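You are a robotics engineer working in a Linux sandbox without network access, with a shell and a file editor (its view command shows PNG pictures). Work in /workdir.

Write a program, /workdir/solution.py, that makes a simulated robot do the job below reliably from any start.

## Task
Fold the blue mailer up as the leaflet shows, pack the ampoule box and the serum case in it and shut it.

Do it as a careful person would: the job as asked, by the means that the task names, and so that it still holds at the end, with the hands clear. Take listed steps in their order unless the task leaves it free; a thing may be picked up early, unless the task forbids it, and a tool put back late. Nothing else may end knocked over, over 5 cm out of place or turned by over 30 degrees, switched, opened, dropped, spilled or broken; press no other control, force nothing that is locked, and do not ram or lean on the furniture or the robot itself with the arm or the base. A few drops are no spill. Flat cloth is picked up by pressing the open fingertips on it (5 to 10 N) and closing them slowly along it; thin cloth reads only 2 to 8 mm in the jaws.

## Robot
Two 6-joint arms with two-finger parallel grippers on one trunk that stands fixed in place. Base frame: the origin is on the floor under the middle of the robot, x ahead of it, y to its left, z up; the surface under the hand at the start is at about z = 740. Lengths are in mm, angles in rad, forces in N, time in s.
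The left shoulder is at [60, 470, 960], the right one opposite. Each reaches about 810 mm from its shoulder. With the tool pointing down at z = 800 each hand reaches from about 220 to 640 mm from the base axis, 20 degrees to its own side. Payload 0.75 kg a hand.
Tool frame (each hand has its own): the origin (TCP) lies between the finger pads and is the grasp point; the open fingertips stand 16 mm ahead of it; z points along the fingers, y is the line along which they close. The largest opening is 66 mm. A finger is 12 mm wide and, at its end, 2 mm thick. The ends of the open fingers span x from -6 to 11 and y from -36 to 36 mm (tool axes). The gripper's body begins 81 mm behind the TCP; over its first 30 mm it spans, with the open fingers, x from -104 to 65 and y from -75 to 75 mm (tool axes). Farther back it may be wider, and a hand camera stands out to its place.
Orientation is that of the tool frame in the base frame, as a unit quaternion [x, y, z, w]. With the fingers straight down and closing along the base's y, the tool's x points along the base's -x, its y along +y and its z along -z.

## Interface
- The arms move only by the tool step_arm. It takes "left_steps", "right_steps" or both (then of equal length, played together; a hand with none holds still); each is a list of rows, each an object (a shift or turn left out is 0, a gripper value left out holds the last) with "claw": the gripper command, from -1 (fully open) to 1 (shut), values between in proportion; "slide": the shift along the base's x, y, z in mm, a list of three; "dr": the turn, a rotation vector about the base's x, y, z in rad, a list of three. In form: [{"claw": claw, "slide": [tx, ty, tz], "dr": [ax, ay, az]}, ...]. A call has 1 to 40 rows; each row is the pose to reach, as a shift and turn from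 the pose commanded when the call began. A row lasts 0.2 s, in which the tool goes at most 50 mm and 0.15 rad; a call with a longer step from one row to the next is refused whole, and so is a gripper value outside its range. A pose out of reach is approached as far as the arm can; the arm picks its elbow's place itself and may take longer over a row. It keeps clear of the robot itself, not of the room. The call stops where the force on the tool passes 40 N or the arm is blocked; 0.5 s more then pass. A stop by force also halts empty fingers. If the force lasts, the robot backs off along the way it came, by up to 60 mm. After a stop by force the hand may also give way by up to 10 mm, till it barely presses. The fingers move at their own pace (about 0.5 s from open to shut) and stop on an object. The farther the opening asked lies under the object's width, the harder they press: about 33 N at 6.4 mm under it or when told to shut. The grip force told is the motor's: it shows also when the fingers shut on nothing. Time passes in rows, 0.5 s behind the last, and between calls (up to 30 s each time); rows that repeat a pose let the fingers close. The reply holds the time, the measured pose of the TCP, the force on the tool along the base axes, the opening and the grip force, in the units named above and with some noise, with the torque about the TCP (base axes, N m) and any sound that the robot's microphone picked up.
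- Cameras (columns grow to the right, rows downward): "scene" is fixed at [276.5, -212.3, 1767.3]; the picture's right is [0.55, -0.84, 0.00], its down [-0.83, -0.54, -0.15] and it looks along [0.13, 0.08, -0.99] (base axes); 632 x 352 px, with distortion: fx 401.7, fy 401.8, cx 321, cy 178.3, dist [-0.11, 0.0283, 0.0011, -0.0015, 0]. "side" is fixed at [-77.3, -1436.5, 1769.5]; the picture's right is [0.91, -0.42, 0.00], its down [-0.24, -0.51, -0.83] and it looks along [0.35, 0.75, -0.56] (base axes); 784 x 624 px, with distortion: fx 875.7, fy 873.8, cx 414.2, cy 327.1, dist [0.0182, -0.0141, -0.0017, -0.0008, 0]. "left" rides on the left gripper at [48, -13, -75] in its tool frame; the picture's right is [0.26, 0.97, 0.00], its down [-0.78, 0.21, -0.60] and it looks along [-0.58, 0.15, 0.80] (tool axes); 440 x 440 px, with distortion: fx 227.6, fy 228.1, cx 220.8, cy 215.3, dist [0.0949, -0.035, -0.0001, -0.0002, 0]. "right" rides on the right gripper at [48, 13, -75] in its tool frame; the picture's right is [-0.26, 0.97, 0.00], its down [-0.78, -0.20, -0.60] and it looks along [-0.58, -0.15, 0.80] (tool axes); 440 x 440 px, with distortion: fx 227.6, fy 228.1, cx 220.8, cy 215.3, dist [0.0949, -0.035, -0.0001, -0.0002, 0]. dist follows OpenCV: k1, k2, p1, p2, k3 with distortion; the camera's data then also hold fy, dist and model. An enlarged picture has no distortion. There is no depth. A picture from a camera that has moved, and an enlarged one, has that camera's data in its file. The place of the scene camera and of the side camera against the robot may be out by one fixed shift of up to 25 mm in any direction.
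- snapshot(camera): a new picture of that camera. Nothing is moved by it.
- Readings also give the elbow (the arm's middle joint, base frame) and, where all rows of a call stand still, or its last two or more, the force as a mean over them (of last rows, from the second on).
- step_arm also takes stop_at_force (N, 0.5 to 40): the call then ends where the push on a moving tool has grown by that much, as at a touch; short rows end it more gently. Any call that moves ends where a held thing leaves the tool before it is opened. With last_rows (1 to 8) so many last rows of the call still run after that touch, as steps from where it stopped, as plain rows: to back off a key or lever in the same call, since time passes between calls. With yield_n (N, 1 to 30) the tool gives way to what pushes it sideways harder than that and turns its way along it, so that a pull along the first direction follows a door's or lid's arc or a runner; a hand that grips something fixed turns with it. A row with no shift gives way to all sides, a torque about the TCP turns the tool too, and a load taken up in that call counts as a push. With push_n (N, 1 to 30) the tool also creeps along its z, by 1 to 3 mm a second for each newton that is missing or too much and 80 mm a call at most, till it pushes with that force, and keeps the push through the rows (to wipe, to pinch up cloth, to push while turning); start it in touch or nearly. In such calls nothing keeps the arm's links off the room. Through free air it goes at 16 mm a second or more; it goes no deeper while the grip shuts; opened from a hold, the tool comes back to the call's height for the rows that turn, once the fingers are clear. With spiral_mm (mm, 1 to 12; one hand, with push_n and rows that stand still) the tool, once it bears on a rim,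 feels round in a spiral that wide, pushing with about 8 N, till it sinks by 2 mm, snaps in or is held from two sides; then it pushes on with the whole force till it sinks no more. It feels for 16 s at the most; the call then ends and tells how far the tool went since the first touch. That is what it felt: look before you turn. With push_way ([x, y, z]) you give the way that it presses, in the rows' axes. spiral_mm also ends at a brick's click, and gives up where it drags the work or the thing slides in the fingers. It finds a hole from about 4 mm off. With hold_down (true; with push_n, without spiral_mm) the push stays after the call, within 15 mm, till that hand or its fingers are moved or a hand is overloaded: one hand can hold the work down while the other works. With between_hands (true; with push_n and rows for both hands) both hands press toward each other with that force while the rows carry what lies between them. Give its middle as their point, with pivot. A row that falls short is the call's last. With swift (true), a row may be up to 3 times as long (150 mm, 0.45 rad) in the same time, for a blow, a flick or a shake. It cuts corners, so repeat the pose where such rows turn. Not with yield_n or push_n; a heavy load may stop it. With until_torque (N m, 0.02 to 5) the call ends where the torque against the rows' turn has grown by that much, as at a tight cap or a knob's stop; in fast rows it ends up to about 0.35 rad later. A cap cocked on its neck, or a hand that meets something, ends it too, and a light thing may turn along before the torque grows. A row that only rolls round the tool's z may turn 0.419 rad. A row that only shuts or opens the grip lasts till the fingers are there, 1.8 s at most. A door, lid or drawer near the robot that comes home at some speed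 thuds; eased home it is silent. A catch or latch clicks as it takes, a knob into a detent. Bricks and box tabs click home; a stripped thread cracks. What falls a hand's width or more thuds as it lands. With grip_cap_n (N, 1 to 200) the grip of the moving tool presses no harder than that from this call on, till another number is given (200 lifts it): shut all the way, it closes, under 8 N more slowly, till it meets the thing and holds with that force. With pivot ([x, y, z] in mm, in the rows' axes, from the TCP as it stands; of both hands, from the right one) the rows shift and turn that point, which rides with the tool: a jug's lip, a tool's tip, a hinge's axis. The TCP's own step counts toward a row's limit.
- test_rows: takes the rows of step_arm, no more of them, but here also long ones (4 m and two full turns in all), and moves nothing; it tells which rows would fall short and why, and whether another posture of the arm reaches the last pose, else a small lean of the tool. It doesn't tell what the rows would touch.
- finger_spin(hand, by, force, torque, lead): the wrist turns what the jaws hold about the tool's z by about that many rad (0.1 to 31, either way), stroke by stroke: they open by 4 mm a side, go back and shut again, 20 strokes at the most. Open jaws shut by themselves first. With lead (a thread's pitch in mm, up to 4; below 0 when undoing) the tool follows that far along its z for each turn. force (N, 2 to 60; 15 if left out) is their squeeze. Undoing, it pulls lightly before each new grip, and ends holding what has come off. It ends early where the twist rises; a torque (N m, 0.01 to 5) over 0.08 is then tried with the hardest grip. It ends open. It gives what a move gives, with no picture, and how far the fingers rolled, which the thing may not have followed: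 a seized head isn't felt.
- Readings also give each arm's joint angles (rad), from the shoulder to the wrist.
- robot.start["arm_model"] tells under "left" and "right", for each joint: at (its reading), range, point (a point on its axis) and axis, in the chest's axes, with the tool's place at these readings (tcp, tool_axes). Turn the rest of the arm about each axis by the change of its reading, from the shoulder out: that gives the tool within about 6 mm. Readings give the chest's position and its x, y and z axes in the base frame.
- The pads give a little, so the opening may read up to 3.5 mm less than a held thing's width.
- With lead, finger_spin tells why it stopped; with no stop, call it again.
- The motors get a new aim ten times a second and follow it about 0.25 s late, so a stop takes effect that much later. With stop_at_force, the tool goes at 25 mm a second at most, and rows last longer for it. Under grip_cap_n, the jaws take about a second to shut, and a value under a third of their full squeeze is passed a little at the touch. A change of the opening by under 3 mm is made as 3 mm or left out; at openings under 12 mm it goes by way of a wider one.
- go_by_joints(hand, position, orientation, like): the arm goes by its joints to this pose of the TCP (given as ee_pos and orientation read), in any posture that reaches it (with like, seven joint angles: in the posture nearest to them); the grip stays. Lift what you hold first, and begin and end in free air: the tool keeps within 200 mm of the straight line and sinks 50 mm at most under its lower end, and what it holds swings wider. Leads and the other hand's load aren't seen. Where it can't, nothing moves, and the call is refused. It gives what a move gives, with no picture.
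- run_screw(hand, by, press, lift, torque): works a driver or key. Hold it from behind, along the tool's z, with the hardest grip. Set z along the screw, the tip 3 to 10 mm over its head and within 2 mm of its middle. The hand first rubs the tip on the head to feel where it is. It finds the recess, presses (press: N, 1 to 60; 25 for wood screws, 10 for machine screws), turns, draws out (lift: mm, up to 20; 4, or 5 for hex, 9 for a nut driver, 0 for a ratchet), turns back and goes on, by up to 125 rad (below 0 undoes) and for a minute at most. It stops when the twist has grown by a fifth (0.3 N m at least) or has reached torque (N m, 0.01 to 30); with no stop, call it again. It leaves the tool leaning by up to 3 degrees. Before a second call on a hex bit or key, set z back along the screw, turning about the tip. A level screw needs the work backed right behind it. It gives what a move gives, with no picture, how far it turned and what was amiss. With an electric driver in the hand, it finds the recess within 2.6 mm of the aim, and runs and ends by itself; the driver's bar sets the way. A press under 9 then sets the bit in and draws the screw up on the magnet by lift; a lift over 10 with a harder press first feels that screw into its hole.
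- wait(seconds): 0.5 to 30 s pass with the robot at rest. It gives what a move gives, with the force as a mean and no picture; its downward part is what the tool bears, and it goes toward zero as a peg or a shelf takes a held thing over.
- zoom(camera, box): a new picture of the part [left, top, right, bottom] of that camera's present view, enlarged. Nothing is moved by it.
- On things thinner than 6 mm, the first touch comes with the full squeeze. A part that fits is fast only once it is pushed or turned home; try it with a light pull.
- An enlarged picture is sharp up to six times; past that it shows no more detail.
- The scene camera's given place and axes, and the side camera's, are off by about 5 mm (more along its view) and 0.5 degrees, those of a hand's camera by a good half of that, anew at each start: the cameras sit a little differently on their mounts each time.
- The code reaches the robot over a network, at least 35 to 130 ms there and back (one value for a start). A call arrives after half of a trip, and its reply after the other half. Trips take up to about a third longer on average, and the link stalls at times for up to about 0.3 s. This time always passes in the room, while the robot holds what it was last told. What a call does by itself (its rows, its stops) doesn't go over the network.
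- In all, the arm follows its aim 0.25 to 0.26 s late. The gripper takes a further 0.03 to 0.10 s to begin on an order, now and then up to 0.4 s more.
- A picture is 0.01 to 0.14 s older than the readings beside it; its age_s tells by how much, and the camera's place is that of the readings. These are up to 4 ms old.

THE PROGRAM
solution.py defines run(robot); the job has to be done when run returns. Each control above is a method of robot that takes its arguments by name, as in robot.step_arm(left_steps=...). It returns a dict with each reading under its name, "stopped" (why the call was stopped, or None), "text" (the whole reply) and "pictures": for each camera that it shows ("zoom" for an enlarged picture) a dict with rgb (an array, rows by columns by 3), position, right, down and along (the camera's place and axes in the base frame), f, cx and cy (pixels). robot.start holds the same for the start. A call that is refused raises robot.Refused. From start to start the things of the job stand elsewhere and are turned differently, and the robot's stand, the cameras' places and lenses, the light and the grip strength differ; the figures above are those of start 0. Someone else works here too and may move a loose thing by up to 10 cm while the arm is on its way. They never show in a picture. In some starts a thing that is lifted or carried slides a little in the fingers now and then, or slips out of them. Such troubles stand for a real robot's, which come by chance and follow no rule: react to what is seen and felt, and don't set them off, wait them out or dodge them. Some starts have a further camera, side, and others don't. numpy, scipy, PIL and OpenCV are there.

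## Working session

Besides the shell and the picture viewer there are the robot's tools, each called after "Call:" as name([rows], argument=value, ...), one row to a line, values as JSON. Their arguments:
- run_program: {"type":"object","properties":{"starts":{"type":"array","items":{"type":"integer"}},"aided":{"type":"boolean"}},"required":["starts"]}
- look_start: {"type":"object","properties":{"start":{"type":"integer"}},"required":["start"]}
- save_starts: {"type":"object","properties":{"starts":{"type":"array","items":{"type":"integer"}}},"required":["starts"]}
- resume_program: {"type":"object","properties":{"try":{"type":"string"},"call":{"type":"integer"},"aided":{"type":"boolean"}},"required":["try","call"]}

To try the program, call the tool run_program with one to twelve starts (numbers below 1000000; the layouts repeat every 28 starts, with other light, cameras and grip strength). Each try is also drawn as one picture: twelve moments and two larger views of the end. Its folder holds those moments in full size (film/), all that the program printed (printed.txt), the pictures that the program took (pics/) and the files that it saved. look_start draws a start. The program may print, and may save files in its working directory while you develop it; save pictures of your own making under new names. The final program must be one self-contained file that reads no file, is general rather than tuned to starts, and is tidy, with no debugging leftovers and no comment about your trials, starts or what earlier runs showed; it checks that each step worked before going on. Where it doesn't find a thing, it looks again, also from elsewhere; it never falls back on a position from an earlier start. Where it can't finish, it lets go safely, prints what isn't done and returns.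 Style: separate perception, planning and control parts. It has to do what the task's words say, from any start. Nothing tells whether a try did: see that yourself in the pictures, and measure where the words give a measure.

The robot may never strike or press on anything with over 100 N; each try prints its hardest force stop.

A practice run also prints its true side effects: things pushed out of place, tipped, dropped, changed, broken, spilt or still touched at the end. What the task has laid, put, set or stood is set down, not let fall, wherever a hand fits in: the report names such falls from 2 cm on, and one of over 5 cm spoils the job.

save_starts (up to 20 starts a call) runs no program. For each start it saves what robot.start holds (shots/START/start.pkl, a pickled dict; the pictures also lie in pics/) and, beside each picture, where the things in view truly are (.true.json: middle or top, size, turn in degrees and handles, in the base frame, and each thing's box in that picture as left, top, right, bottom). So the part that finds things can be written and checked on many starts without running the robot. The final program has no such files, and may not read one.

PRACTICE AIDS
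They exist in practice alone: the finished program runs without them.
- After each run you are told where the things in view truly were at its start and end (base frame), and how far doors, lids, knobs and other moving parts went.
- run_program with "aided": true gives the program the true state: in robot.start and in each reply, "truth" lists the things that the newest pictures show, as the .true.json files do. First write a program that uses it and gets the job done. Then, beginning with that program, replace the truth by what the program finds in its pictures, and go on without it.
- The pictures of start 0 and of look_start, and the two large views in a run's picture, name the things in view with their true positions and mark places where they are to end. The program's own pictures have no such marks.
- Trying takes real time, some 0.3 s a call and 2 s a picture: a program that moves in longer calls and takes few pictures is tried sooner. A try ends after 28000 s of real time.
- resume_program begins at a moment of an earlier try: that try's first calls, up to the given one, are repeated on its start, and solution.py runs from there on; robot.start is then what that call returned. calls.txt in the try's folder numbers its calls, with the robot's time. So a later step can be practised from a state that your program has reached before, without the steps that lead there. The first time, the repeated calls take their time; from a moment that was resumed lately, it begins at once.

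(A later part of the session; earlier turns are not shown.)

Call:
run_program(starts=[0,1,2,3,4,5,6,7,8,10,11,12], aided=true)

```text
start 0: the program ran to its end; ended at 1347 s after 603 calls; force stops 0; side effects: none; picture: runs/069_start0/film.png
truly, at the start (base frame, mm): blue mailer middle [371.0, -151.0, 741.0], turned -114.0 degrees; ampoule box middle [436.0, 139.0, 749.0], turned 101.0 degrees; blue mailer inside top [374.0, -153.0, 743.0], turned -114.0 degrees; serum case middle [310.0, -441.0, 749.0], turned 141.0 degrees; blue mailer right back ear middle [405.0, -293.0, 741.0], turned to 0.0 degrees (shut 90.0, open 0.0); blue mailer right lid wing middle [492.0, -318.0, 741.0], turned to 0.0 degrees (shut 90.0, open 0.0); blue mailer right inner wall middle [294.0, -326.0, 741.0], turned to 0.0 degrees (shut 90.0, open 0.0); blue mailer right wall top middle [307.0, -296.0, 741.0], turned to 0.0 degrees (shut 90.0, open 0.0); blue mailer right outer wall middle [321.0, -265.0, 741.0], turned to -0.0 degrees (shut 90.0, open 0.0); blue mailer back wall middle [453.0, -187.0, 741.0], turned to -0.0 degrees (shut 90.0, open 0.0); blue mailer lid middle [533.0, -222.0, 741.0], turned to -0.0 degrees (shut 90.0, open 0.0); blue mailer left front ear middle [336.0, -9.0, 741.0], turned to -0.0 degrees (shut 90.0, open 0.0); blue mailer right front ear middle [243.0, -222.0, 741.0], turned to -0.0 degrees (shut 90.0, open 0.0); blue mailer front wall middle [289.0, -115.0, 741.0], turned to 0.0 degrees (shut 90.0, open 0.0); blue mailer tuck flap middle [610.0, -256.0, 741.0], turned to -0.0 degrees (shut 90.0, open 0.0); blue mailer left outer wall middle [420.0, -37.0, 741.0], turned to -0.0 degrees (shut 90.0, open 0.0)
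truly, at the end (base frame, mm): blue mailer middle [391.0, -54.0, 741.0], turned -86.0 degrees; ampoule box middle [558.0, 242.0, 749.0], turned -135.0 degrees; blue mailer inside top [395.0, -54.0, 743.0], turned -86.0 degrees; serum case middle [310.0, -441.0, 749.0], turned 141.0 degrees; scrap tray middle [360.0, 410.0, 755.0], turned -90.0 degrees; element middle [310.0, 555.0, 762.0], turned -90.0 degrees; blue mailer right inner wall middle [402.0, -226.0, 798.0], turned to 5.4 degrees (shut 90.0, open 0.0); clogged element middle [460.0, 560.0, 762.0], turned -90.0 degrees; blue mailer right wall top middle [400.0, -203.0, 774.0], turned to 10.2 degrees (shut 90.0, open 0.0); blue mailer right front ear middle [350.0, -155.0, 778.0], turned to 71.9 degrees (shut 90.0, open 0.0); blue mailer right outer wall middle [399.0, -174.0, 757.0], turned to 30.2 degrees (shut 90.0, open 0.0); blue mailer right lid wing middle [516.0, -151.0, 845.0], turned to -2.2 degrees (shut 90.0, open 0.0); blue mailer right back ear middle [449.0, -149.0, 779.0], turned to 71.5 degrees (shut 90.0, open 0.0); blue mailer left inner wall middle [378.0, 136.0, 747.0], turned to 4.1 degrees (shut 90.0, open 0.0); blue mailer left wall top middle [380.0, 103.0, 742.0], turned to 5.6 degrees (shut 90.0, open 0.0); blue mailer left lid wing middle [502.0, 58.0, 845.0], turned to 0.1 degrees (shut 90.0, open 0.0)
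truly, parts that move: blue mailer right back ear turns from 90 (shut) to 0 (open) degrees: 0 at the start, -0.6 to 140.9 on the way, 71.5 at the end; blue mailer right lid wing turns from 90 (shut) to 0 (open) degrees: 0 at the start, -5.9 to 34.3 on the way, -2.2 at the end; blue mailer right inner wall turns from 90 (shut) to 0 (open) degrees: 0 at the start, 0 to 18.2 on the way, 5.4 at the end; blue mailer right wall top turns from 90 (shut) to 0 (open) degrees: 0 at the start, 0 to 28.3 on the way, 10.2 at the end; blue mailer right outer wall turns from 90 (shut) to 0 (open) degrees: -0 at the start, -0.1 to 102.2 on the way, 30.2 at the end; blue mailer back wall turns from 90 (shut) to 0 (open) degrees: -0 at the start, -0 to 92.3 on the way, 60.7 at the end; blue mailer lid turns from 90 (shut) to 0 (open) degrees: -0 at the start, -0.9 to 3.3 on the way, -0.9 at the end; blue mailer left front ear turns from 90 (shut) to 0 (open) degrees: -0 at the start, -0.4 to 146.7 on the way, 75.1 at the end
ing the right wall: the right hand cannot reach where it has to.
Not done: folding the right wall; folding the left wall; packing the ampoule box; packing the serum case; folding the lid's flaps; shutting the lid.
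 598 WITHDRAW the right hand cannot reach where it has to
end call 603 t 1347 cpu 129

start 1: the program ran to its end; ended at 871 s after 394 calls; force stops 0; side effects: none; picture: runs/069_start1/film.png
truly, at the start (base frame, mm): blue mailer middle [380.0, -159.0, 741.0], turned -94.0 degrees; ampoule box middle [359.0, 198.0, 749.0], turned 43.0 degrees; blue mailer inside top [384.0, -160.0, 743.0], turned -94.0 degrees; serum case middle [412.0, -496.0, 749.0], turned 93.0 degrees; blue mailer left inner wall middle [392.0, 31.0, 741.0], turned to 0.0 degrees (shut 90.0, open 0.0); blue mailer left wall top middle [390.0, -2.0, 741.0], turned to 0.0 degrees (shut 90.0, open 0.0); blue mailer left outer wall middle [388.0, -36.0, 741.0], turned to -0.0 degrees (shut 90.0, open 0.0); blue mailer left front ear middle [299.0, -38.0, 741.0], turned to -0.0 degrees (shut 90.0, open 0.0); blue mailer right inner wall middle [367.0, -350.0, 741.0], turned to 0.0 degrees (shut 90.0, open 0.0); blue mailer right wall top middle [369.0, -317.0, 741.0], turned to 0.0 degrees (shut 90.0, open 0.0); blue mailer left back ear middle [475.0, -49.0, 741.0], turned to 0.0 degrees (shut 90.0, open 0.0); blue mailer right outer wall middle [372.0, -283.0, 741.0], turned to -0.0 degrees (shut 90.0, open 0.0); blue mailer right back ear middle [460.0, -281.0, 741.0], turned to 0.0 degrees (shut 90.0, open 0.0); blue mailer right front ear middle [284.0, -269.0, 741.0], turned to -0.0 degrees (shut 90.0, open 0.0); blue mailer front wall middle [291.0, -154.0, 741.0], turned to 0.0 degrees (shut 90.0, open 0.0); blue mailer back wall middle [469.0, -165.0, 741.0], turned to -0.0 degrees (shut 90.0, open 0.0)
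truly, at the end (base frame, mm): blue mailer middle [373.0, -65.0, 741.0], turned -85.0 degrees; ampoule box middle [555.0, 241.0, 749.0], turned 44.0 degrees; blue mailer inside top [377.0, -65.0, 743.0], turned -85.0 degrees; serum case middle [412.0, -496.0, 749.0], turned 93.0 degrees; scrap tray middle [360.0, 410.0, 755.0], turned -90.0 degrees; element middle [310.0, 555.0, 762.0], turned -90.0 degrees; clogged element middle [460.0, 560.0, 762.0], turned -90.0 degrees; blue mailer right inner wall middle [389.0, -255.0, 749.0], turned to 5.0 degrees (shut 90.0, open 0.0); blue mailer right wall top middle [387.0, -222.0, 742.0], turned to 8.2 degrees (shut 90.0, open 0.0); blue mailer right front ear middle [327.0, -167.0, 780.0], turned to 73.1 degrees (shut 90.0, open 0.0); blue mailer right outer wall middle [384.0, -189.0, 742.0], turned to 0.0 degrees (shut 90.0, open 0.0); blue mailer right lid wing middle [514.0, -157.0, 836.0], turned to 15.3 degrees (shut 90.0, open 0.0); blue mailer right back ear middle [440.0, -157.0, 780.0], turned to 72.6 degrees (shut 90.0, open 0.0); blue mailer left inner wall middle [357.0, 125.0, 747.0], turned to 6.2 degrees (shut 90.0, open 0.0); blue mailer left wall top middle [360.0, 92.0, 742.0], turned to 3.5 degrees (shut 90.0, open 0.0); blue mailer front wall middle [297.0, -72.0, 766.0], turned to 55.4 degrees (shut 90.0, open 0.0)
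truly, parts that move: blue mailer left inner wall turns from 90 (shut) to 0 (open) degrees: 0 at the start, 0 to 24.9 on the way, 6.2 at the end; blue mailer left wall top turns from 90 (shut) to 0 (open) degrees: 0 at the start, -0.9 to 19.3 on the way, 3.5 at the end; blue mailer left outer wall turns from 90 (shut) to 0 (open) degrees: -0 at the start, -1.3 to 10.4 on the way, 0 at the end; blue mailer left front ear turns from 90 (shut) to 0 (open) degrees: -0 at the start, -0.2 to 0.1 on the way, -0.2 at the end; blue mailer right inner wall turns from 90 (shut) to 0 (open) degrees: 0 at the start, 0 to 19.4 on the way, 5 at the end; blue mailer right wall top turns from 90 (shut) to 0 (open) degrees: 0 at the start, 0 to 27.5 on the way, 8.2 at the end; blue mailer left back ear turns from 90 (shut) to 0 (open) degrees: 0 at the start, -1.5 to 147.7 on the way, 75.4 at the end; blue mailer right outer wall turns from 90 (shut) to 0 (open) degrees: -0 at the start, -0.1 to 10.4 on the way, 0 at the end
Stopped while folding the ears in: it did not come out right.
Not done: folding the ears in; folding the right wall; folding the left wall; packing the ampoule box; packing the serum case; folding the lid's flaps; shutting the lid.
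 389 WITHDRAW it did not come out right
end call 394 t 871 cpu 59

start 2: the program ran to its end; ended at 1537 s after 738 calls; force stops 1, the hardest at 40 N; side effects: none; picture: runs/069_start2/film.png
truly, at the start (base frame, mm): blue mailer middle [336.0, -222.0, 741.0], turned -57.0 degrees; ampoule box middle [390.0, 78.0, 749.0], turned -21.0 degrees; blue mailer inside top [339.0, -220.0, 743.0], turned -57.0 degrees; serum case middle [243.0, -462.0, 749.0], turned 47.0 degrees; blue mailer left inner wall middle [233.0, -61.0, 741.0], turned to 0.0 degrees (shut 90.0, open 0.0); blue mailer left wall top middle [251.0, -89.0, 741.0], turned to 0.0 degrees (shut 90.0, open 0.0); blue mailer left back ear middle [348.0, -77.0, 741.0], turned to 0.0 degrees (shut 90.0, open 0.0); blue mailer left outer wall middle [269.0, -118.0, 741.0], turned to -0.0 degrees (shut 90.0, open 0.0); blue mailer left lid wing middle [430.0, -38.0, 741.0], turned to 0.0 degrees (shut 90.0, open 0.0); blue mailer left front ear middle [199.0, -172.0, 741.0], turned to -0.0 degrees (shut 90.0, open 0.0); blue mailer back wall middle [411.0, -174.0, 741.0], turned to -0.0 degrees (shut 90.0, open 0.0); blue mailer lid middle [485.0, -127.0, 741.0], turned to -0.0 degrees (shut 90.0, open 0.0); blue mailer right front ear middle [324.0, -368.0, 741.0], turned to -0.0 degrees (shut 90.0, open 0.0); blue mailer front wall middle [261.0, -270.0, 741.0], turned to 0.0 degrees (shut 90.0, open 0.0); blue mailer right inner wall middle [439.0, -383.0, 741.0], turned to 0.0 degrees (shut 90.0, open 0.0); blue mailer right wall top middle [421.0, -355.0, 741.0], turned to 0.0 degrees (shut 90.0, open 0.0)
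truly, at the end (base frame, mm): blue mailer middle [390.0, -56.0, 741.0], turned -87.0 degrees; ampoule box middle [394.0, -17.0, 752.0], turned -2.0 degrees; blue mailer inside top [394.0, -55.0, 743.0], turned -87.0 degrees; serum case middle [391.0, -81.0, 752.0], turned -178.0 degrees; element middle [260.0, 505.0, 762.0], turned -90.0 degrees; scrap tray middle [310.0, 360.0, 755.0], turned -90.0 degrees; clogged element middle [410.0, 510.0, 762.0], turned -90.0 degrees; blue mailer right wall top middle [394.0, -146.0, 802.0], turned to 94.3 degrees (shut 90.0, open 0.0); blue mailer right front ear middle [361.0, -147.0, 771.0], turned to 89.5 degrees (shut 90.0, open 0.0); blue mailer right outer wall middle [394.0, -149.0, 772.0], turned to 89.6 degrees (shut 90.0, open 0.0); blue mailer right inner wall middle [394.0, -142.0, 772.0], turned to 85.0 degrees (shut 90.0, open 0.0); blue mailer right lid wing middle [394.0, -137.0, 778.0], turned to 90.5 degrees (shut 90.0, open 0.0); blue mailer right back ear middle [426.0, -144.0, 770.0], turned to 89.5 degrees (shut 90.0, open 0.0); demister leaflet middle [659.0, 580.0, 873.0], turned -90.0 degrees; blue mailer left wall top middle [384.0, 85.0, 783.0], turned to 53.5 degrees (shut 90.0, open 0.0); blue mailer left inner wall middle [385.0, 57.0, 797.0], turned to 66.3 degrees (shut 90.0, open 0.0)
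truly, parts that move: blue mailer left inner wall turns from 90 (shut) to 0 (open) degrees: 0 at the start, 0 to 112.7 on the way, 66.3 at the end; blue mailer left wall top turns from 90 (shut) to 0 (open) degrees: 0 at the start, -0.5 to 99.1 on the way, 53.5 at the end; blue mailer left back ear turns from 90 (shut) to 0 (open) degrees: 0 at the start, -0.8 to 149.4 on the way, 86.9 at the end; blue mailer left outer wall turns from 90 (shut) to 0 (open) degrees: -0 at the start, -2 to 90.4 on the way, 33.1 at the end; blue mailer left lid wing turns from 90 (shut) to 0 (open) degrees: 0 at the start, -0.1 to 172 on the way, 91.5 at the end; blue mailer left front ear turns from 90 (shut) to 0 (open) degrees: -0 at the start, -0.1 to 150.2 on the way, 84 at the end; blue mailer back wall turns from 90 (shut) to 0 (open) degrees: -0 at the start, -0 to 92.3 on the way, 91 at the end; blue mailer lid turns from 90 (shut) to 0 (open) degrees: -0 at the start, -2.8 to 91.4 on the way, 91.3 at the end
 735 look r v3 sh 0.87 0.70~0.5 0.58~0.4 at 390 -55 -88 err 0.0 1.2 -1.0 lid=89/91 tuck=87/88
The mailer is folded, packed and shut.
 735 WITHDRAW it did not come out right
end call 738 t 1537 cpu 148

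start 3: the program ran to its end; ended at 1670 s after 846 calls; force stops 7, the hardest at 48 N; side effects: none; picture: runs/069_start3/film.png
truly, at the start (base frame, mm): blue mailer middle [347.0, -172.0, 741.0], turned -93.0 degrees; ampoule box middle [290.0, 148.0, 749.0], turned -17.0 degrees; blue mailer inside top [351.0, -172.0, 743.0], turned -93.0 degrees; serum case middle [419.0, -503.0, 749.0], turned -91.0 degrees; blue mailer left front ear middle [265.0, -51.0, 741.0], turned to -0.0 degrees (shut 90.0, open 0.0); blue mailer left wall top middle [356.0, -15.0, 741.0], turned to 0.0 degrees (shut 90.0, open 0.0); blue mailer left inner wall middle [357.0, 19.0, 741.0], turned to 0.0 degrees (shut 90.0, open 0.0); blue mailer left outer wall middle [354.0, -48.0, 741.0], turned to -0.0 degrees (shut 90.0, open 0.0); blue mailer left back ear middle [441.0, -61.0, 741.0], turned to 0.0 degrees (shut 90.0, open 0.0); blue mailer front wall middle [258.0, -167.0, 741.0], turned to 0.0 degrees (shut 90.0, open 0.0); blue mailer right inner wall middle [337.0, -363.0, 741.0], turned to 0.0 degrees (shut 90.0, open 0.0); blue mailer right wall top middle [339.0, -330.0, 741.0], turned to 0.0 degrees (shut 90.0, open 0.0); blue mailer back wall middle [437.0, -177.0, 741.0], turned to -0.0 degrees (shut 90.0, open 0.0); blue mailer right outer wall middle [340.0, -296.0, 741.0], turned to -0.0 degrees (shut 90.0, open 0.0); blue mailer left lid wing middle [531.0, -77.0, 741.0], turned to 0.0 degrees (shut 90.0, open 0.0); blue mailer right back ear middle [429.0, -293.0, 741.0], turned to 0.0 degrees (shut 90.0, open 0.0)
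truly, at the end (base frame, mm): blue mailer middle [391.0, -109.0, 741.0], turned -96.0 degrees; ampoule box middle [547.0, 247.0, 749.0], turned -135.0 degrees; blue mailer inside top [395.0, -109.0, 743.0], turned -96.0 degrees; serum case middle [419.0, -503.0, 749.0], turned -91.0 degrees; scrap tray middle [360.0, 410.0, 755.0], turned -90.0 degrees; element middle [310.0, 555.0, 762.0], turned -90.0 degrees; blue mailer right lid wing middle [440.0, -219.0, 861.0], turned to -2.0 degrees (shut 90.0, open 0.0); blue mailer right wall top middle [382.0, -198.0, 802.0], turned to 93.0 degrees (shut 90.0, open 0.0); blue mailer right outer wall middle [381.0, -202.0, 772.0], turned to 89.6 degrees (shut 90.0, open 0.0); blue mailer right front ear middle [349.0, -195.0, 771.0], turned to 89.5 degrees (shut 90.0, open 0.0); blue mailer right inner wall middle [382.0, -195.0, 772.0], turned to 86.3 degrees (shut 90.0, open 0.0); blue mailer tuck flap middle [451.0, -115.0, 944.0], turned to 0.1 degrees (shut 90.0, open 0.0); blue mailer right back ear middle [414.0, -202.0, 771.0], turned to 89.5 degrees (shut 90.0, open 0.0); blue mailer lid middle [450.0, -115.0, 860.0], turned to 0.1 degrees (shut 90.0, open 0.0); blue mailer front wall middle [332.0, -102.0, 772.0], turned to 89.6 degrees (shut 90.0, open 0.0); blue mailer back wall middle [450.0, -115.0, 772.0], turned to 89.7 degrees (shut 90.0, open 0.0)
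truly, parts that move: blue mailer left front ear turns from 90 (shut) to 0 (open) degrees: -0 at the start, -1.2 to 150.1 on the way, 89.5 at the end; blue mailer left wall top turns from 90 (shut) to 0 (open) degrees: 0 at the start, -0.3 to 99.5 on the way, 93.6 at the end; blue mailer left inner wall turns from 90 (shut) to 0 (open) degrees: 0 at the start, 0 to 111.4 on the way, 85.7 at the end; blue mailer left outer wall turns from 90 (shut) to 0 (open) degrees: -0 at the start, -1.6 to 90.4 on the way, 89.6 at the end; blue mailer left back ear turns from 90 (shut) to 0 (open) degrees: 0 at the start, -1.1 to 154.9 on the way, 89.5 at the end; blue mailer front wall turns from 90 (shut) to 0 (open) degrees: 0 at the start, 0 to 134.8 on the way, 89.6 at the end; blue mailer right inner wall turns from 90 (shut) to 0 (open) degrees: 0 at the start, -0.9 to 110.5 on the way, 86.3 at the end; blue mailer right wall top turns from 90 (shut) to 0 (open) degrees: 0 at the start, -0.9 to 99.3 on the way, 93 at the end
rom after the stop); the commanded pose is now the measured one.
Not done: packing the ampoule box; packing the serum case; folding the lid's flaps; shutting the lid.
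 844 WITHDRAW stopped in row 5 (left hand): the force on the tool passed its limit at 45 N (the readings
end call 846 t 1670 cpu 157

start 4: the program ran to its end; ended at 1733 s after 700 calls; force stops 0; side effects: none; picture: runs/069_start4/film.png
truly, at the start (base frame, mm): blue mailer middle [302.0, -129.0, 741.0], turned -106.0 degrees; ampoule box middle [429.0, 147.0, 749.0], turned -157.0 degrees; blue mailer inside top [306.0, -131.0, 743.0], turned -106.0 degrees; serum case middle [283.0, -424.0, 749.0], turned 45.0 degrees; blue mailer left outer wall middle [336.0, -10.0, 741.0], turned to -0.0 degrees (shut 90.0, open 0.0); blue mailer left front ear middle [249.0, 7.0, 741.0], turned to -0.0 degrees (shut 90.0, open 0.0); blue mailer left wall top middle [346.0, 22.0, 741.0], turned to 0.0 degrees (shut 90.0, open 0.0); blue mailer left inner wall middle [355.0, 54.0, 741.0], turned to 0.0 degrees (shut 90.0, open 0.0); blue mailer front wall middle [216.0, -105.0, 741.0], turned to 0.0 degrees (shut 90.0, open 0.0); blue mailer left back ear middle [419.0, -42.0, 741.0], turned to 0.0 degrees (shut 90.0, open 0.0); blue mailer right lid wing middle [444.0, -280.0, 741.0], turned to 0.0 degrees (shut 90.0, open 0.0); blue mailer right back ear middle [354.0, -266.0, 741.0], turned to 0.0 degrees (shut 90.0, open 0.0); blue mailer back wall middle [388.0, -154.0, 741.0], turned to -0.0 degrees (shut 90.0, open 0.0); blue mailer right inner wall middle [249.0, -313.0, 741.0], turned to 0.0 degrees (shut 90.0, open 0.0); blue mailer right wall top middle [258.0, -281.0, 741.0], turned to 0.0 degrees (shut 90.0, open 0.0); blue mailer right outer wall middle [267.0, -249.0, 741.0], turned to -0.0 degrees (shut 90.0, open 0.0)
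truly, at the end (base frame, mm): blue mailer middle [387.0, -51.0, 741.0], turned -88.0 degrees; ampoule box middle [559.0, 243.0, 749.0], turned -135.0 degrees; blue mailer inside top [391.0, -51.0, 743.0], turned -88.0 degrees; serum case middle [283.0, -424.0, 749.0], turned 45.0 degrees; scrap tray middle [360.0, 410.0, 755.0], turned -90.0 degrees; element middle [310.0, 555.0, 762.0], turned -90.0 degrees; blue mailer right inner wall middle [392.0, -217.0, 807.0], turned to 5.1 degrees (shut 90.0, open 0.0); clogged element middle [460.0, 560.0, 762.0], turned -90.0 degrees; blue mailer right wall top middle [392.0, -196.0, 781.0], turned to 8.7 degrees (shut 90.0, open 0.0); blue mailer right front ear middle [344.0, -150.0, 778.0], turned to 75.0 degrees (shut 90.0, open 0.0); blue mailer right lid wing middle [502.0, -151.0, 849.0], turned to 18.6 degrees (shut 90.0, open 0.0); blue mailer right outer wall middle [391.0, -169.0, 760.0], turned to 37.5 degrees (shut 90.0, open 0.0); blue mailer right back ear middle [441.0, -147.0, 779.0], turned to 73.0 degrees (shut 90.0, open 0.0); blue mailer left inner wall middle [381.0, 139.0, 747.0], turned to 4.5 degrees (shut 90.0, open 0.0); blue mailer left wall top middle [382.0, 106.0, 742.0], turned to 5.2 degrees (shut 90.0, open 0.0); blue mailer left lid wing middle [501.0, 57.0, 846.0], turned to 0.1 degrees (shut 90.0, open 0.0)
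truly, parts that move: blue mailer left outer wall turns from 90 (shut) to 0 (open) degrees: -0 at the start, -1.6 to 10.4 on the way, 0 at the end; blue mailer left front ear turns from 90 (shut) to 0 (open) degrees: -0 at the start, -0.3 to 145.1 on the way, 74.2 at the end; blue mailer left wall top turns from 90 (shut) to 0 (open) degrees: 0 at the start, -0.4 to 23.1 on the way, 5.2 at the end; blue mailer left inner wall turns from 90 (shut) to 0 (open) degrees: 0 at the start, 0 to 19.5 on the way, 4.5 at the end; blue mailer front wall turns from 90 (shut) to 0 (open) degrees: 0 at the start, 0 to 134.2 on the way, 68 at the end; blue mailer left back ear turns from 90 (shut) to 0 (open) degrees: 0 at the start, -0.4 to 152.1 on the way, 77.8 at the end; blue mailer right lid wing turns from 90 (shut) to 0 (open) degrees: 0 at the start, 0 to 45.9 on the way, 18.6 at the end; blue mailer right back ear turns from 90 (shut) to 0 (open) degrees: 0 at the start, -0.4 to 143.1 on the way, 73 at the end
Stopped while folding the right wall: it did not come out right.
Not done: folding the right wall; folding the left wall; packing the ampoule box; packing the serum case; folding the lid's flaps; shutting the lid.
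 695 WITHDRAW it did not come out right
end call 700 t 1733 cpu 190

start 5: the program ran to its end; ended at 1733 s after 803 calls; force stops 6, the hardest at 46 N; side effects: ampoule box was let fall 4 cm into its place; picture: runs/069_start5/film.png
truly, at the start (base frame, mm): blue mailer middle [320.0, -214.0, 741.0], turned -108.0 degrees; ampoule box middle [419.0, 75.0, 749.0], turned -22.0 degrees; blue mailer inside top [324.0, -215.0, 743.0], turned -108.0 degrees; serum case middle [373.0, -468.0, 749.0], turned 77.0 degrees; clogged element middle [410.0, 510.0, 762.0], turned -90.0 degrees; element middle [260.0, 505.0, 762.0], turned -90.0 degrees; demister leaflet middle [659.0, 580.0, 873.0], turned -90.0 degrees; filter dome middle [450.0, 800.0, 790.0], turned -90.0 degrees; scrap tray middle [310.0, 360.0, 755.0], turned -90.0 degrees; blue mailer right inner wall middle [262.0, -396.0, 741.0], turned to 0.0 degrees (shut 90.0, open 0.0); blue mailer right back ear middle [369.0, -352.0, 741.0], turned to 0.0 degrees (shut 90.0, open 0.0); clamp plate middle [340.0, 820.0, 747.0], turned -90.0 degrees; blue mailer right wall top middle [272.0, -365.0, 741.0], turned to 0.0 degrees (shut 90.0, open 0.0); blue mailer right lid wing middle [458.0, -368.0, 741.0], turned to 0.0 degrees (shut 90.0, open 0.0); blue mailer right outer wall middle [283.0, -332.0, 741.0], turned to -0.0 degrees (shut 90.0, open 0.0); blue mailer right front ear middle [201.0, -298.0, 741.0], turned to -0.0 degrees (shut 90.0, open 0.0)
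truly, at the end (base frame, mm): blue mailer middle [386.0, -80.0, 741.0], turned -91.0 degrees; ampoule box middle [389.0, -5.0, 769.0], turned -1.0 degrees; blue mailer inside top [390.0, -80.0, 743.0], turned -91.0 degrees; serum case middle [373.0, -468.0, 749.0], turned 77.0 degrees; element middle [260.0, 505.0, 762.0], turned -90.0 degrees; scrap tray middle [310.0, 360.0, 755.0], turned -90.0 degrees; clogged element middle [410.0, 510.0, 762.0], turned -90.0 degrees; blue mailer right lid wing middle [444.0, -186.0, 861.0], turned to 0.7 degrees (shut 90.0, open 0.0); blue mailer right wall top middle [385.0, -171.0, 802.0], turned to 91.5 degrees (shut 90.0, open 0.0); blue mailer right front ear middle [352.0, -170.0, 771.0], turned to 89.5 degrees (shut 90.0, open 0.0); blue mailer right outer wall middle [385.0, -174.0, 772.0], turned to 89.5 degrees (shut 90.0, open 0.0); blue mailer right inner wall middle [385.0, -167.0, 772.0], turned to 87.8 degrees (shut 90.0, open 0.0); blue mailer right back ear middle [418.0, -171.0, 771.0], turned to 89.5 degrees (shut 90.0, open 0.0); blue mailer tuck flap middle [446.0, -81.0, 944.0], turned to 0.1 degrees (shut 90.0, open 0.0); demister leaflet middle [659.0, 580.0, 873.0], turned -90.0 degrees; blue mailer lid middle [445.0, -81.0, 860.0], turned to 0.1 degrees (shut 90.0, open 0.0)
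truly, parts that move: blue mailer right inner wall turns from 90 (shut) to 0 (open) degrees: 0 at the start, 0 to 111.2 on the way, 87.8 at the end; blue mailer right back ear turns from 90 (shut) to 0 (open) degrees: 0 at the start, -1 to 142.2 on the way, 89.5 at the end; blue mailer right wall top turns from 90 (shut) to 0 (open) degrees: 0 at the start, 0 to 96 on the way, 91.5 at the end; blue mailer right lid wing turns from 90 (shut) to 0 (open) degrees: 0 at the start, -5.9 to 29.8 on the way, 0.7 at the end; blue mailer right outer wall turns from 90 (shut) to 0 (open) degrees: -0 at the start, -0.1 to 100.8 on the way, 89.5 at the end; blue mailer right front ear turns from 90 (shut) to 0 (open) degrees: -0 at the start, -0 to 141.9 on the way, 89.5 at the end; blue mailer back wall turns from 90 (shut) to 0 (open) degrees: -0 at the start, -0 to 91.9 on the way, 89.7 at the end; blue mailer lid turns from 90 (shut) to 0 (open) degrees: -0 at the start, -1.2 to 5 on the way, 0.1 at the end
rom after the stop); the commanded pose is now the measured one.
Not done: packing the ampoule box; packing the serum case; folding the lid's flaps; shutting the lid.
 801 WITHDRAW stopped in row 3 (left hand): the force on the tool passed its limit at 40 N (the readings
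end call 803 t 1733 cpu 270

start 6: the program ran to its end; ended at 1577 s after 722 calls; force stops 2, the hardest at 40 N; side effects: none; picture: runs/069_start6/film.png
truly, at the start (base frame, mm): blue mailer middle [376.0, -97.0, 741.0], turned -110.0 degrees; ampoule box middle [589.0, 214.0, 749.0], turned 48.0 degrees; blue mailer inside top [380.0, -98.0, 743.0], turned -110.0 degrees; serum case middle [449.0, -469.0, 749.0], turned -168.0 degrees; blue mailer right back ear middle [421.0, -236.0, 741.0], turned to 0.0 degrees (shut 90.0, open 0.0); blue mailer right lid wing middle [510.0, -255.0, 741.0], turned to 0.0 degrees (shut 90.0, open 0.0); blue mailer right wall top middle [324.0, -246.0, 741.0], turned to 0.0 degrees (shut 90.0, open 0.0); blue mailer right outer wall middle [335.0, -214.0, 741.0], turned to -0.0 degrees (shut 90.0, open 0.0); blue mailer right inner wall middle [312.0, -277.0, 741.0], turned to 0.0 degrees (shut 90.0, open 0.0); blue mailer back wall middle [461.0, -127.0, 741.0], turned to -0.0 degrees (shut 90.0, open 0.0); blue mailer lid middle [544.0, -156.0, 741.0], turned to -0.0 degrees (shut 90.0, open 0.0); blue mailer left front ear middle [332.0, 42.0, 741.0], turned to -0.0 degrees (shut 90.0, open 0.0); blue mailer front wall middle [292.0, -67.0, 741.0], turned to 0.0 degrees (shut 90.0, open 0.0); blue mailer right front ear middle [254.0, -177.0, 741.0], turned to -0.0 degrees (shut 90.0, open 0.0); blue mailer left outer wall middle [418.0, 20.0, 741.0], turned to -0.0 degrees (shut 90.0, open 0.0); blue mailer tuck flap middle [623.0, -185.0, 741.0], turned to -0.0 degrees (shut 90.0, open 0.0)
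truly, at the end (base frame, mm): blue mailer middle [390.0, -61.0, 741.0], turned -92.0 degrees; ampoule box middle [398.0, -25.0, 752.0], turned -6.0 degrees; blue mailer inside top [394.0, -61.0, 743.0], turned -92.0 degrees; serum case middle [449.0, -469.0, 749.0], turned -168.0 degrees; scrap tray middle [410.0, 460.0, 755.0], turned -90.0 degrees; element middle [360.0, 605.0, 762.0], turned -90.0 degrees; blue mailer right lid wing middle [448.0, -167.0, 861.0], turned to -2.1 degrees (shut 90.0, open 0.0); blue mailer right wall top middle [387.0, -151.0, 802.0], turned to 92.8 degrees (shut 90.0, open 0.0); clogged element middle [510.0, 610.0, 762.0], turned -90.0 degrees; blue mailer right outer wall middle [387.0, -154.0, 772.0], turned to 89.6 degrees (shut 90.0, open 0.0); blue mailer right front ear middle [354.0, -150.0, 771.0], turned to 89.5 degrees (shut 90.0, open 0.0); blue mailer right inner wall middle [387.0, -147.0, 772.0], turned to 86.5 degrees (shut 90.0, open 0.0); blue mailer right back ear middle [420.0, -151.0, 771.0], turned to 89.5 degrees (shut 90.0, open 0.0); blue mailer tuck flap middle [451.0, -62.0, 944.0], turned to 0.1 degrees (shut 90.0, open 0.0); blue mailer lid middle [450.0, -62.0, 860.0], turned to -0.1 degrees (shut 90.0, open 0.0); blue mailer left lid wing middle [453.0, 42.0, 861.0], turned to 0.1 degrees (shut 90.0, open 0.0)
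truly, parts that move: blue mailer right back ear turns from 90 (shut) to 0 (open) degrees: 0 at the start, -1.4 to 145.2 on the way, 89.5 at the end; blue mailer right lid wing turns from 90 (shut) to 0 (open) degrees: 0 at the start, -5.7 to 32 on the way, -2.1 at the end; blue mailer right wall top turns from 90 (shut) to 0 (open) degrees: 0 at the start, 0 to 95.7 on the way, 92.8 at the end; blue mailer right outer wall turns from 90 (shut) to 0 (open) degrees: -0 at the start, -0.1 to 103.6 on the way, 89.6 at the end; blue mailer right inner wall turns from 90 (shut) to 0 (open) degrees: 0 at the start, 0 to 109.1 on the way, 86.5 at the end; blue mailer back wall turns from 90 (shut) to 0 (open) degrees: -0 at the start, -0 to 91.6 on the way, 89.4 at the end; blue mailer lid turns from 90 (shut) to 0 (open) degrees: -0 at the start, -0.6 to 3.3 on the way, -0.1 at the end; blue mailer left front ear turns from 90 (shut) to 0 (open) degrees: -0 at the start, -0.4 to 146.3 on the way, 89.5 at the end
rom after the stop); the commanded pose is now the measured one.
Not done: packing the ampoule box; packing the serum case; folding the lid's flaps; shutting the lid.
 719 WITHDRAW stopped in row 3 (right hand): the force on the tool passed its limit at 40 N (the reading
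end call 722 t 1577 cpu 142

start 7: the program ran to its end; ended at 1821 s after 718 calls; force stops 0; side effects: none; picture: runs/069_start7/film.png
truly, at the start (base frame, mm): blue mailer middle [385.0, -115.0, 741.0], turned -121.0 degrees; ampoule box middle [299.0, 147.0, 749.0], turned 164.0 degrees; blue mailer inside top [389.0, -117.0, 743.0], turned -121.0 degrees; serum case middle [404.0, -445.0, 749.0], turned -10.0 degrees; blue mailer right lid wing middle [485.0, -296.0, 741.0], turned to 0.0 degrees (shut 90.0, open 0.0); blue mailer right back ear middle [402.0, -260.0, 741.0], turned to 0.0 degrees (shut 90.0, open 0.0); blue mailer front wall middle [309.0, -69.0, 741.0], turned to 0.0 degrees (shut 90.0, open 0.0); blue mailer left front ear middle [369.0, 30.0, 741.0], turned to -0.0 degrees (shut 90.0, open 0.0); blue mailer lid middle [538.0, -206.0, 741.0], turned to -0.0 degrees (shut 90.0, open 0.0); blue mailer right inner wall middle [287.0, -279.0, 741.0], turned to 0.0 degrees (shut 90.0, open 0.0); blue mailer right wall top middle [305.0, -251.0, 741.0], turned to 0.0 degrees (shut 90.0, open 0.0); blue mailer right outer wall middle [322.0, -221.0, 741.0], turned to -0.0 degrees (shut 90.0, open 0.0); blue mailer tuck flap middle [610.0, -249.0, 741.0], turned to -0.0 degrees (shut 90.0, open 0.0); blue mailer back wall middle [462.0, -161.0, 741.0], turned to -0.0 degrees (shut 90.0, open 0.0); blue mailer left outer wall middle [449.0, -8.0, 741.0], turned to -0.0 degrees (shut 90.0, open 0.0); blue mailer left wall top middle [466.0, 21.0, 741.0], turned to 0.0 degrees (shut 90.0, open 0.0)
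truly, at the end (base frame, mm): blue mailer middle [387.0, -55.0, 741.0], turned -89.0 degrees; ampoule box middle [551.0, 236.0, 749.0], turned 45.0 degrees; blue mailer inside top [391.0, -55.0, 743.0], turned -89.0 degrees; serum case middle [404.0, -445.0, 749.0], turned -10.0 degrees; scrap tray middle [360.0, 410.0, 755.0], turned -90.0 degrees; element middle [310.0, 555.0, 762.0], turned -90.0 degrees; blue mailer right inner wall middle [390.0, -220.0, 807.0], turned to 5.4 degrees (shut 90.0, open 0.0); clogged element middle [460.0, 560.0, 762.0], turned -90.0 degrees; blue mailer right wall top middle [390.0, -199.0, 781.0], turned to 9.5 degrees (shut 90.0, open 0.0); blue mailer right front ear middle [343.0, -154.0, 778.0], turned to 72.2 degrees (shut 90.0, open 0.0); blue mailer right outer wall middle [389.0, -173.0, 760.0], turned to 37.2 degrees (shut 90.0, open 0.0); blue mailer right lid wing middle [507.0, -157.0, 846.0], turned to -2.2 degrees (shut 90.0, open 0.0); blue mailer right back ear middle [439.0, -150.0, 779.0], turned to 76.5 degrees (shut 90.0, open 0.0); blue mailer left inner wall middle [382.0, 136.0, 748.0], turned to 4.4 degrees (shut 90.0, open 0.0); blue mailer left wall top middle [383.0, 103.0, 742.0], turned to 5.7 degrees (shut 90.0, open 0.0); blue mailer left lid wing middle [501.0, 52.0, 846.0], turned to 0.1 degrees (shut 90.0, open 0.0)
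truly, parts that move: blue mailer right lid wing turns from 90 (shut) to 0 (open) degrees: 0 at the start, -5.8 to 36.6 on the way, -2.2 at the end; blue mailer right back ear turns from 90 (shut) to 0 (open) degrees: 0 at the start, -0.9 to 149.6 on the way, 76.5 at the end; blue mailer front wall turns from 90 (shut) to 0 (open) degrees: 0 at the start, 0 to 134.5 on the way, 69.3 at the end; blue mailer left front ear turns from 90 (shut) to 0 (open) degrees: -0 at the start, -0.7 to 151.8 on the way, 78.2 at the end; blue mailer lid turns from 90 (shut) to 0 (open) degrees: -0 at the start, -0.8 to 3.3 on the way, -0.8 at the end; blue mailer right inner wall turns from 90 (shut) to 0 (open) degrees: 0 at the start, 0 to 18.5 on the way, 5.4 at the end; blue mailer right wall top turns from 90 (shut) to 0 (open) degrees: 0 at the start, 0 to 27 on the way, 9.5 at the end; blue mailer right outer wall turns from 90 (shut) to 0 (open) degrees: -0 at the start, -0.1 to 102.4 on the way, 37.2 at the end
ing the right wall: the right hand cannot reach where it has to.
Not done: folding the right wall; folding the left wall; packing the ampoule box; packing the serum case; folding the lid's flaps; shutting the lid.
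 713 WITHDRAW the right hand cannot reach where it has to
end call 718 t 1821 cpu 247

start 8: the program ran to its end; ended at 1492 s after 689 calls; force stops 0; side effects: none; picture: runs/069_start8/film.png
truly, at the start (base frame, mm): blue mailer middle [329.0, -122.0, 741.0], turned -62.0 degrees; ampoule box middle [495.0, 206.0, 749.0], turned 63.0 degrees; blue mailer inside top [332.0, -120.0, 743.0], turned -62.0 degrees; serum case middle [298.0, -428.0, 749.0], turned -44.0 degrees; blue mailer right inner wall middle [418.0, -291.0, 741.0], turned to 0.0 degrees (shut 90.0, open 0.0); blue mailer left back ear middle [353.0, 22.0, 741.0], turned to 0.0 degrees (shut 90.0, open 0.0); blue mailer right wall top middle [403.0, -261.0, 741.0], turned to 0.0 degrees (shut 90.0, open 0.0); blue mailer left lid wing middle [438.0, 54.0, 741.0], turned to 0.0 degrees (shut 90.0, open 0.0); blue mailer left wall top middle [255.0, 18.0, 741.0], turned to 0.0 degrees (shut 90.0, open 0.0); blue mailer left outer wall middle [271.0, -12.0, 741.0], turned to -0.0 degrees (shut 90.0, open 0.0); blue mailer left inner wall middle [240.0, 47.0, 741.0], turned to 0.0 degrees (shut 90.0, open 0.0); blue mailer right outer wall middle [387.0, -231.0, 741.0], turned to -0.0 degrees (shut 90.0, open 0.0); blue mailer right front ear middle [305.0, -266.0, 741.0], turned to -0.0 degrees (shut 90.0, open 0.0); blue mailer back wall middle [408.0, -80.0, 741.0], turned to -0.0 degrees (shut 90.0, open 0.0); blue mailer lid middle [486.0, -39.0, 741.0], turned to -0.0 degrees (shut 90.0, open 0.0); blue mailer right back ear middle [461.0, -183.0, 741.0], turned to 0.0 degrees (shut 90.0, open 0.0)
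truly, at the end (base frame, mm): blue mailer middle [382.0, -58.0, 741.0], turned -89.0 degrees; ampoule box middle [385.0, -9.0, 752.0], turned -1.0 degrees; blue mailer inside top [386.0, -58.0, 743.0], turned -89.0 degrees; serum case middle [383.0, -87.0, 752.0], turned 178.0 degrees; scrap tray middle [360.0, 410.0, 755.0], turned -90.0 degrees; clogged element middle [460.0, 560.0, 762.0], turned -90.0 degrees; blue mailer right wall top middle [384.0, -148.0, 802.0], turned to 94.0 degrees (shut 90.0, open 0.0); blue mailer right front ear middle [351.0, -149.0, 771.0], turned to 89.5 degrees (shut 90.0, open 0.0); blue mailer right outer wall middle [384.0, -151.0, 772.0], turned to 89.6 degrees (shut 90.0, open 0.0); blue mailer right inner wall middle [384.0, -144.0, 772.0], turned to 85.3 degrees (shut 90.0, open 0.0); blue mailer right lid wing middle [384.0, -139.0, 778.0], turned to 91.5 degrees (shut 90.0, open 0.0); blue mailer right back ear middle [416.0, -147.0, 770.0], turned to 89.5 degrees (shut 90.0, open 0.0); blue mailer lid middle [383.0, -58.0, 800.0], turned to 91.4 degrees (shut 90.0, open 0.0); blue mailer front wall middle [323.0, -59.0, 772.0], turned to 89.5 degrees (shut 90.0, open 0.0); blue mailer tuck flap middle [326.0, -59.0, 771.0], turned to 88.1 degrees (shut 90.0, open 0.0)
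truly, parts that move: blue mailer right inner wall turns from 90 (shut) to 0 (open) degrees: 0 at the start, 0 to 110.4 on the way, 85.3 at the end; blue mailer left back ear turns from 90 (shut) to 0 (open) degrees: 0 at the start, -1 to 150.4 on the way, 89.5 at the end; blue mailer right wall top turns from 90 (shut) to 0 (open) degrees: 0 at the start, 0 to 99.2 on the way, 94 at the end; blue mailer left lid wing turns from 90 (shut) to 0 (open) degrees: 0 at the start, -0.6 to 172 on the way, 92.9 at the end; blue mailer left wall top turns from 90 (shut) to 0 (open) degrees: 0 at the start, -1.4 to 98.8 on the way, 94.6 at the end; blue mailer left outer wall turns from 90 (shut) to 0 (open) degrees: -0 at the start, -2.2 to 90.4 on the way, 89.6 at the end; blue mailer left inner wall turns from 90 (shut) to 0 (open) degrees: 0 at the start, 0 to 109.9 on the way, 84.7 at the end; blue mailer right outer wall turns from 90 (shut) to 0 (open) degrees: -0 at the start, -0.2 to 101.9 on the way, 89.6 at the end
 686 look r v4 sh 0.91 0.91~0.4 0.88~3.0 at 385 -58 -89 err 3.3 0.3 -0.2 lid=89/91 tuck=110/88
The mailer is folded, packed and shut.
 686 WITHDRAW it did not come out right
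end call 689 t 1492 cpu 142

start 10: the program ran to its end; ended at 1664 s after 697 calls; force stops 1, the hardest at 40 N; side effects: none; picture: runs/069_start10/film.png
truly, at the start (base frame, mm): blue mailer middle [352.0, -152.0, 741.0], turned -123.0 degrees; ampoule box middle [391.0, 184.0, 749.0], turned -124.0 degrees; blue mailer inside top [355.0, -155.0, 743.0], turned -123.0 degrees; serum case middle [310.0, -488.0, 749.0], turned -152.0 degrees; blue mailer left front ear middle [340.0, -7.0, 741.0], turned to -0.0 degrees (shut 90.0, open 0.0); blue mailer front wall middle [277.0, -104.0, 741.0], turned to 0.0 degrees (shut 90.0, open 0.0); blue mailer right wall top middle [267.0, -285.0, 741.0], turned to 0.0 degrees (shut 90.0, open 0.0); blue mailer right inner wall middle [249.0, -314.0, 741.0], turned to 0.0 degrees (shut 90.0, open 0.0); blue mailer right back ear middle [364.0, -298.0, 741.0], turned to 0.0 degrees (shut 90.0, open 0.0); blue mailer right outer wall middle [285.0, -257.0, 741.0], turned to -0.0 degrees (shut 90.0, open 0.0); blue mailer left outer wall middle [419.0, -48.0, 741.0], turned to -0.0 degrees (shut 90.0, open 0.0); blue mailer left wall top middle [437.0, -19.0, 741.0], turned to 0.0 degrees (shut 90.0, open 0.0); blue mailer left inner wall middle [455.0, 9.0, 741.0], turned to 0.0 degrees (shut 90.0, open 0.0); blue mailer right lid wing middle [446.0, -337.0, 741.0], turned to 0.0 degrees (shut 90.0, open 0.0); blue mailer right front ear middle [215.0, -203.0, 741.0], turned to -0.0 degrees (shut 90.0, open 0.0); blue mailer back wall middle [428.0, -201.0, 741.0], turned to -0.0 degrees (shut 90.0, open 0.0)
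truly, at the end (base frame, mm): blue mailer middle [378.0, -64.0, 741.0], turned -89.0 degrees; ampoule box middle [548.0, 240.0, 749.0], turned -136.0 degrees; blue mailer inside top [382.0, -64.0, 743.0], turned -89.0 degrees; serum case middle [310.0, -488.0, 749.0], turned -152.0 degrees; element middle [260.0, 505.0, 762.0], turned -90.0 degrees; scrap tray middle [310.0, 360.0, 755.0], turned -90.0 degrees; clogged element middle [410.0, 510.0, 762.0], turned -90.0 degrees; blue mailer right inner wall middle [381.0, -229.0, 807.0], turned to 5.3 degrees (shut 90.0, open 0.0); blue mailer right wall top middle [381.0, -208.0, 781.0], turned to 8.9 degrees (shut 90.0, open 0.0); blue mailer right front ear middle [333.0, -162.0, 778.0], turned to 73.5 degrees (shut 90.0, open 0.0); blue mailer right outer wall middle [380.0, -182.0, 760.0], turned to 37.3 degrees (shut 90.0, open 0.0); blue mailer right lid wing middle [500.0, -166.0, 844.0], turned to -2.9 degrees (shut 90.0, open 0.0); blue mailer right back ear middle [432.0, -160.0, 779.0], turned to 73.1 degrees (shut 90.0, open 0.0); blue mailer left inner wall middle [373.0, 127.0, 747.0], turned to 5.1 degrees (shut 90.0, open 0.0); demister leaflet middle [659.0, 580.0, 873.0], turned -90.0 degrees; blue mailer left wall top middle [374.0, 94.0, 742.0], turned to 4.6 degrees (shut 90.0, open 0.0)
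truly, parts that move: blue mailer left front ear turns from 90 (shut) to 0 (open) degrees: -0 at the start, -0.3 to 145.6 on the way, 74.5 at the end; blue mailer front wall turns from 90 (shut) to 0 (open) degrees: 0 at the start, 0 to 132.9 on the way, 68 at the end; blue mailer right wall top turns from 90 (shut) to 0 (open) degrees: 0 at the start, 0 to 26.2 on the way, 8.9 at the end; blue mailer right inner wall turns from 90 (shut) to 0 (open) degrees: 0 at the start, 0 to 18.4 on the way, 5.3 at the end; blue mailer right back ear turns from 90 (shut) to 0 (open) degrees: 0 at the start, -0.1 to 143.3 on the way, 73.1 at the end; blue mailer right outer wall turns from 90 (shut) to 0 (open) degrees: -0 at the start, -0.1 to 104.1 on the way, 37.3 at the end; blue mailer left outer wall turns from 90 (shut) to 0 (open) degrees: -0 at the start, -1.7 to 10.5 on the way, 0 at the end; blue mailer left wall top turns from 90 (shut) to 0 (open) degrees: 0 at the start, -0.7 to 22.7 on the way, 4.6 at the end
ing the right wall: the right hand cannot reach where it has to.
Not done: folding the right wall; folding the left wall; packing the ampoule box; packing the serum case; folding the lid's flaps; shutting the lid.
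 692 WITHDRAW the right hand cannot reach where it has to
end call 697 t 1664 cpu 189

start 11: the program ran to its end; ended at 1580 s after 651 calls; force stops 0; side effects: none; picture: runs/069_start11/film.png
truly, at the start (base frame, mm): blue mailer middle [295.0, -108.0, 741.0], turned -109.0 degrees; ampoule box middle [254.0, 234.0, 749.0], turned 105.0 degrees; blue mailer inside top [299.0, -109.0, 743.0], turned -109.0 degrees; serum case middle [324.0, -427.0, 749.0], turned 139.0 degrees; blue mailer right lid wing middle [429.0, -266.0, 741.0], turned to 0.0 degrees (shut 90.0, open 0.0); blue mailer right back ear middle [340.0, -247.0, 741.0], turned to 0.0 degrees (shut 90.0, open 0.0); blue mailer lid middle [463.0, -167.0, 741.0], turned to -0.0 degrees (shut 90.0, open 0.0); blue mailer left front ear middle [251.0, 31.0, 741.0], turned to -0.0 degrees (shut 90.0, open 0.0); blue mailer tuck flap middle [542.0, -195.0, 741.0], turned to -0.0 degrees (shut 90.0, open 0.0); blue mailer left outer wall middle [337.0, 9.0, 741.0], turned to -0.0 degrees (shut 90.0, open 0.0); blue mailer left wall top middle [348.0, 41.0, 741.0], turned to 0.0 degrees (shut 90.0, open 0.0); blue mailer right inner wall middle [232.0, -288.0, 741.0], turned to 0.0 degrees (shut 90.0, open 0.0); blue mailer right wall top middle [243.0, -257.0, 741.0], turned to 0.0 degrees (shut 90.0, open 0.0); blue mailer left inner wall middle [359.0, 72.0, 741.0], turned to 0.0 degrees (shut 90.0, open 0.0); blue mailer right outer wall middle [254.0, -225.0, 741.0], turned to -0.0 degrees (shut 90.0, open 0.0); blue mailer back wall middle [380.0, -138.0, 741.0], turned to -0.0 degrees (shut 90.0, open 0.0)
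truly, at the end (base frame, mm): blue mailer middle [382.0, -53.0, 741.0], turned -86.0 degrees; ampoule box middle [549.0, 243.0, 749.0], turned 45.0 degrees; blue mailer inside top [386.0, -53.0, 743.0], turned -86.0 degrees; serum case middle [324.0, -427.0, 749.0], turned 139.0 degrees; scrap tray middle [310.0, 460.0, 755.0], turned -90.0 degrees; blue mailer right inner wall middle [394.0, -218.0, 807.0], turned to 8.3 degrees (shut 90.0, open 0.0); element middle [260.0, 605.0, 762.0], turned -90.0 degrees; clogged element middle [410.0, 610.0, 762.0], turned -90.0 degrees; blue mailer right wall top middle [392.0, -198.0, 781.0], turned to 8.6 degrees (shut 90.0, open 0.0); blue mailer right front ear middle [343.0, -154.0, 778.0], turned to 72.9 degrees (shut 90.0, open 0.0); blue mailer right outer wall middle [390.0, -171.0, 760.0], turned to 36.9 degrees (shut 90.0, open 0.0); blue mailer right lid wing middle [507.0, -149.0, 845.0], turned to -2.4 degrees (shut 90.0, open 0.0); blue mailer right back ear middle [440.0, -147.0, 779.0], turned to 72.1 degrees (shut 90.0, open 0.0); blue mailer left inner wall middle [368.0, 137.0, 748.0], turned to 8.8 degrees (shut 90.0, open 0.0); blue mailer left wall top middle [371.0, 104.0, 742.0], turned to 3.1 degrees (shut 90.0, open 0.0); blue mailer left lid wing middle [491.0, 59.0, 846.0], turned to -0.7 degrees (shut 90.0, open 0.0)
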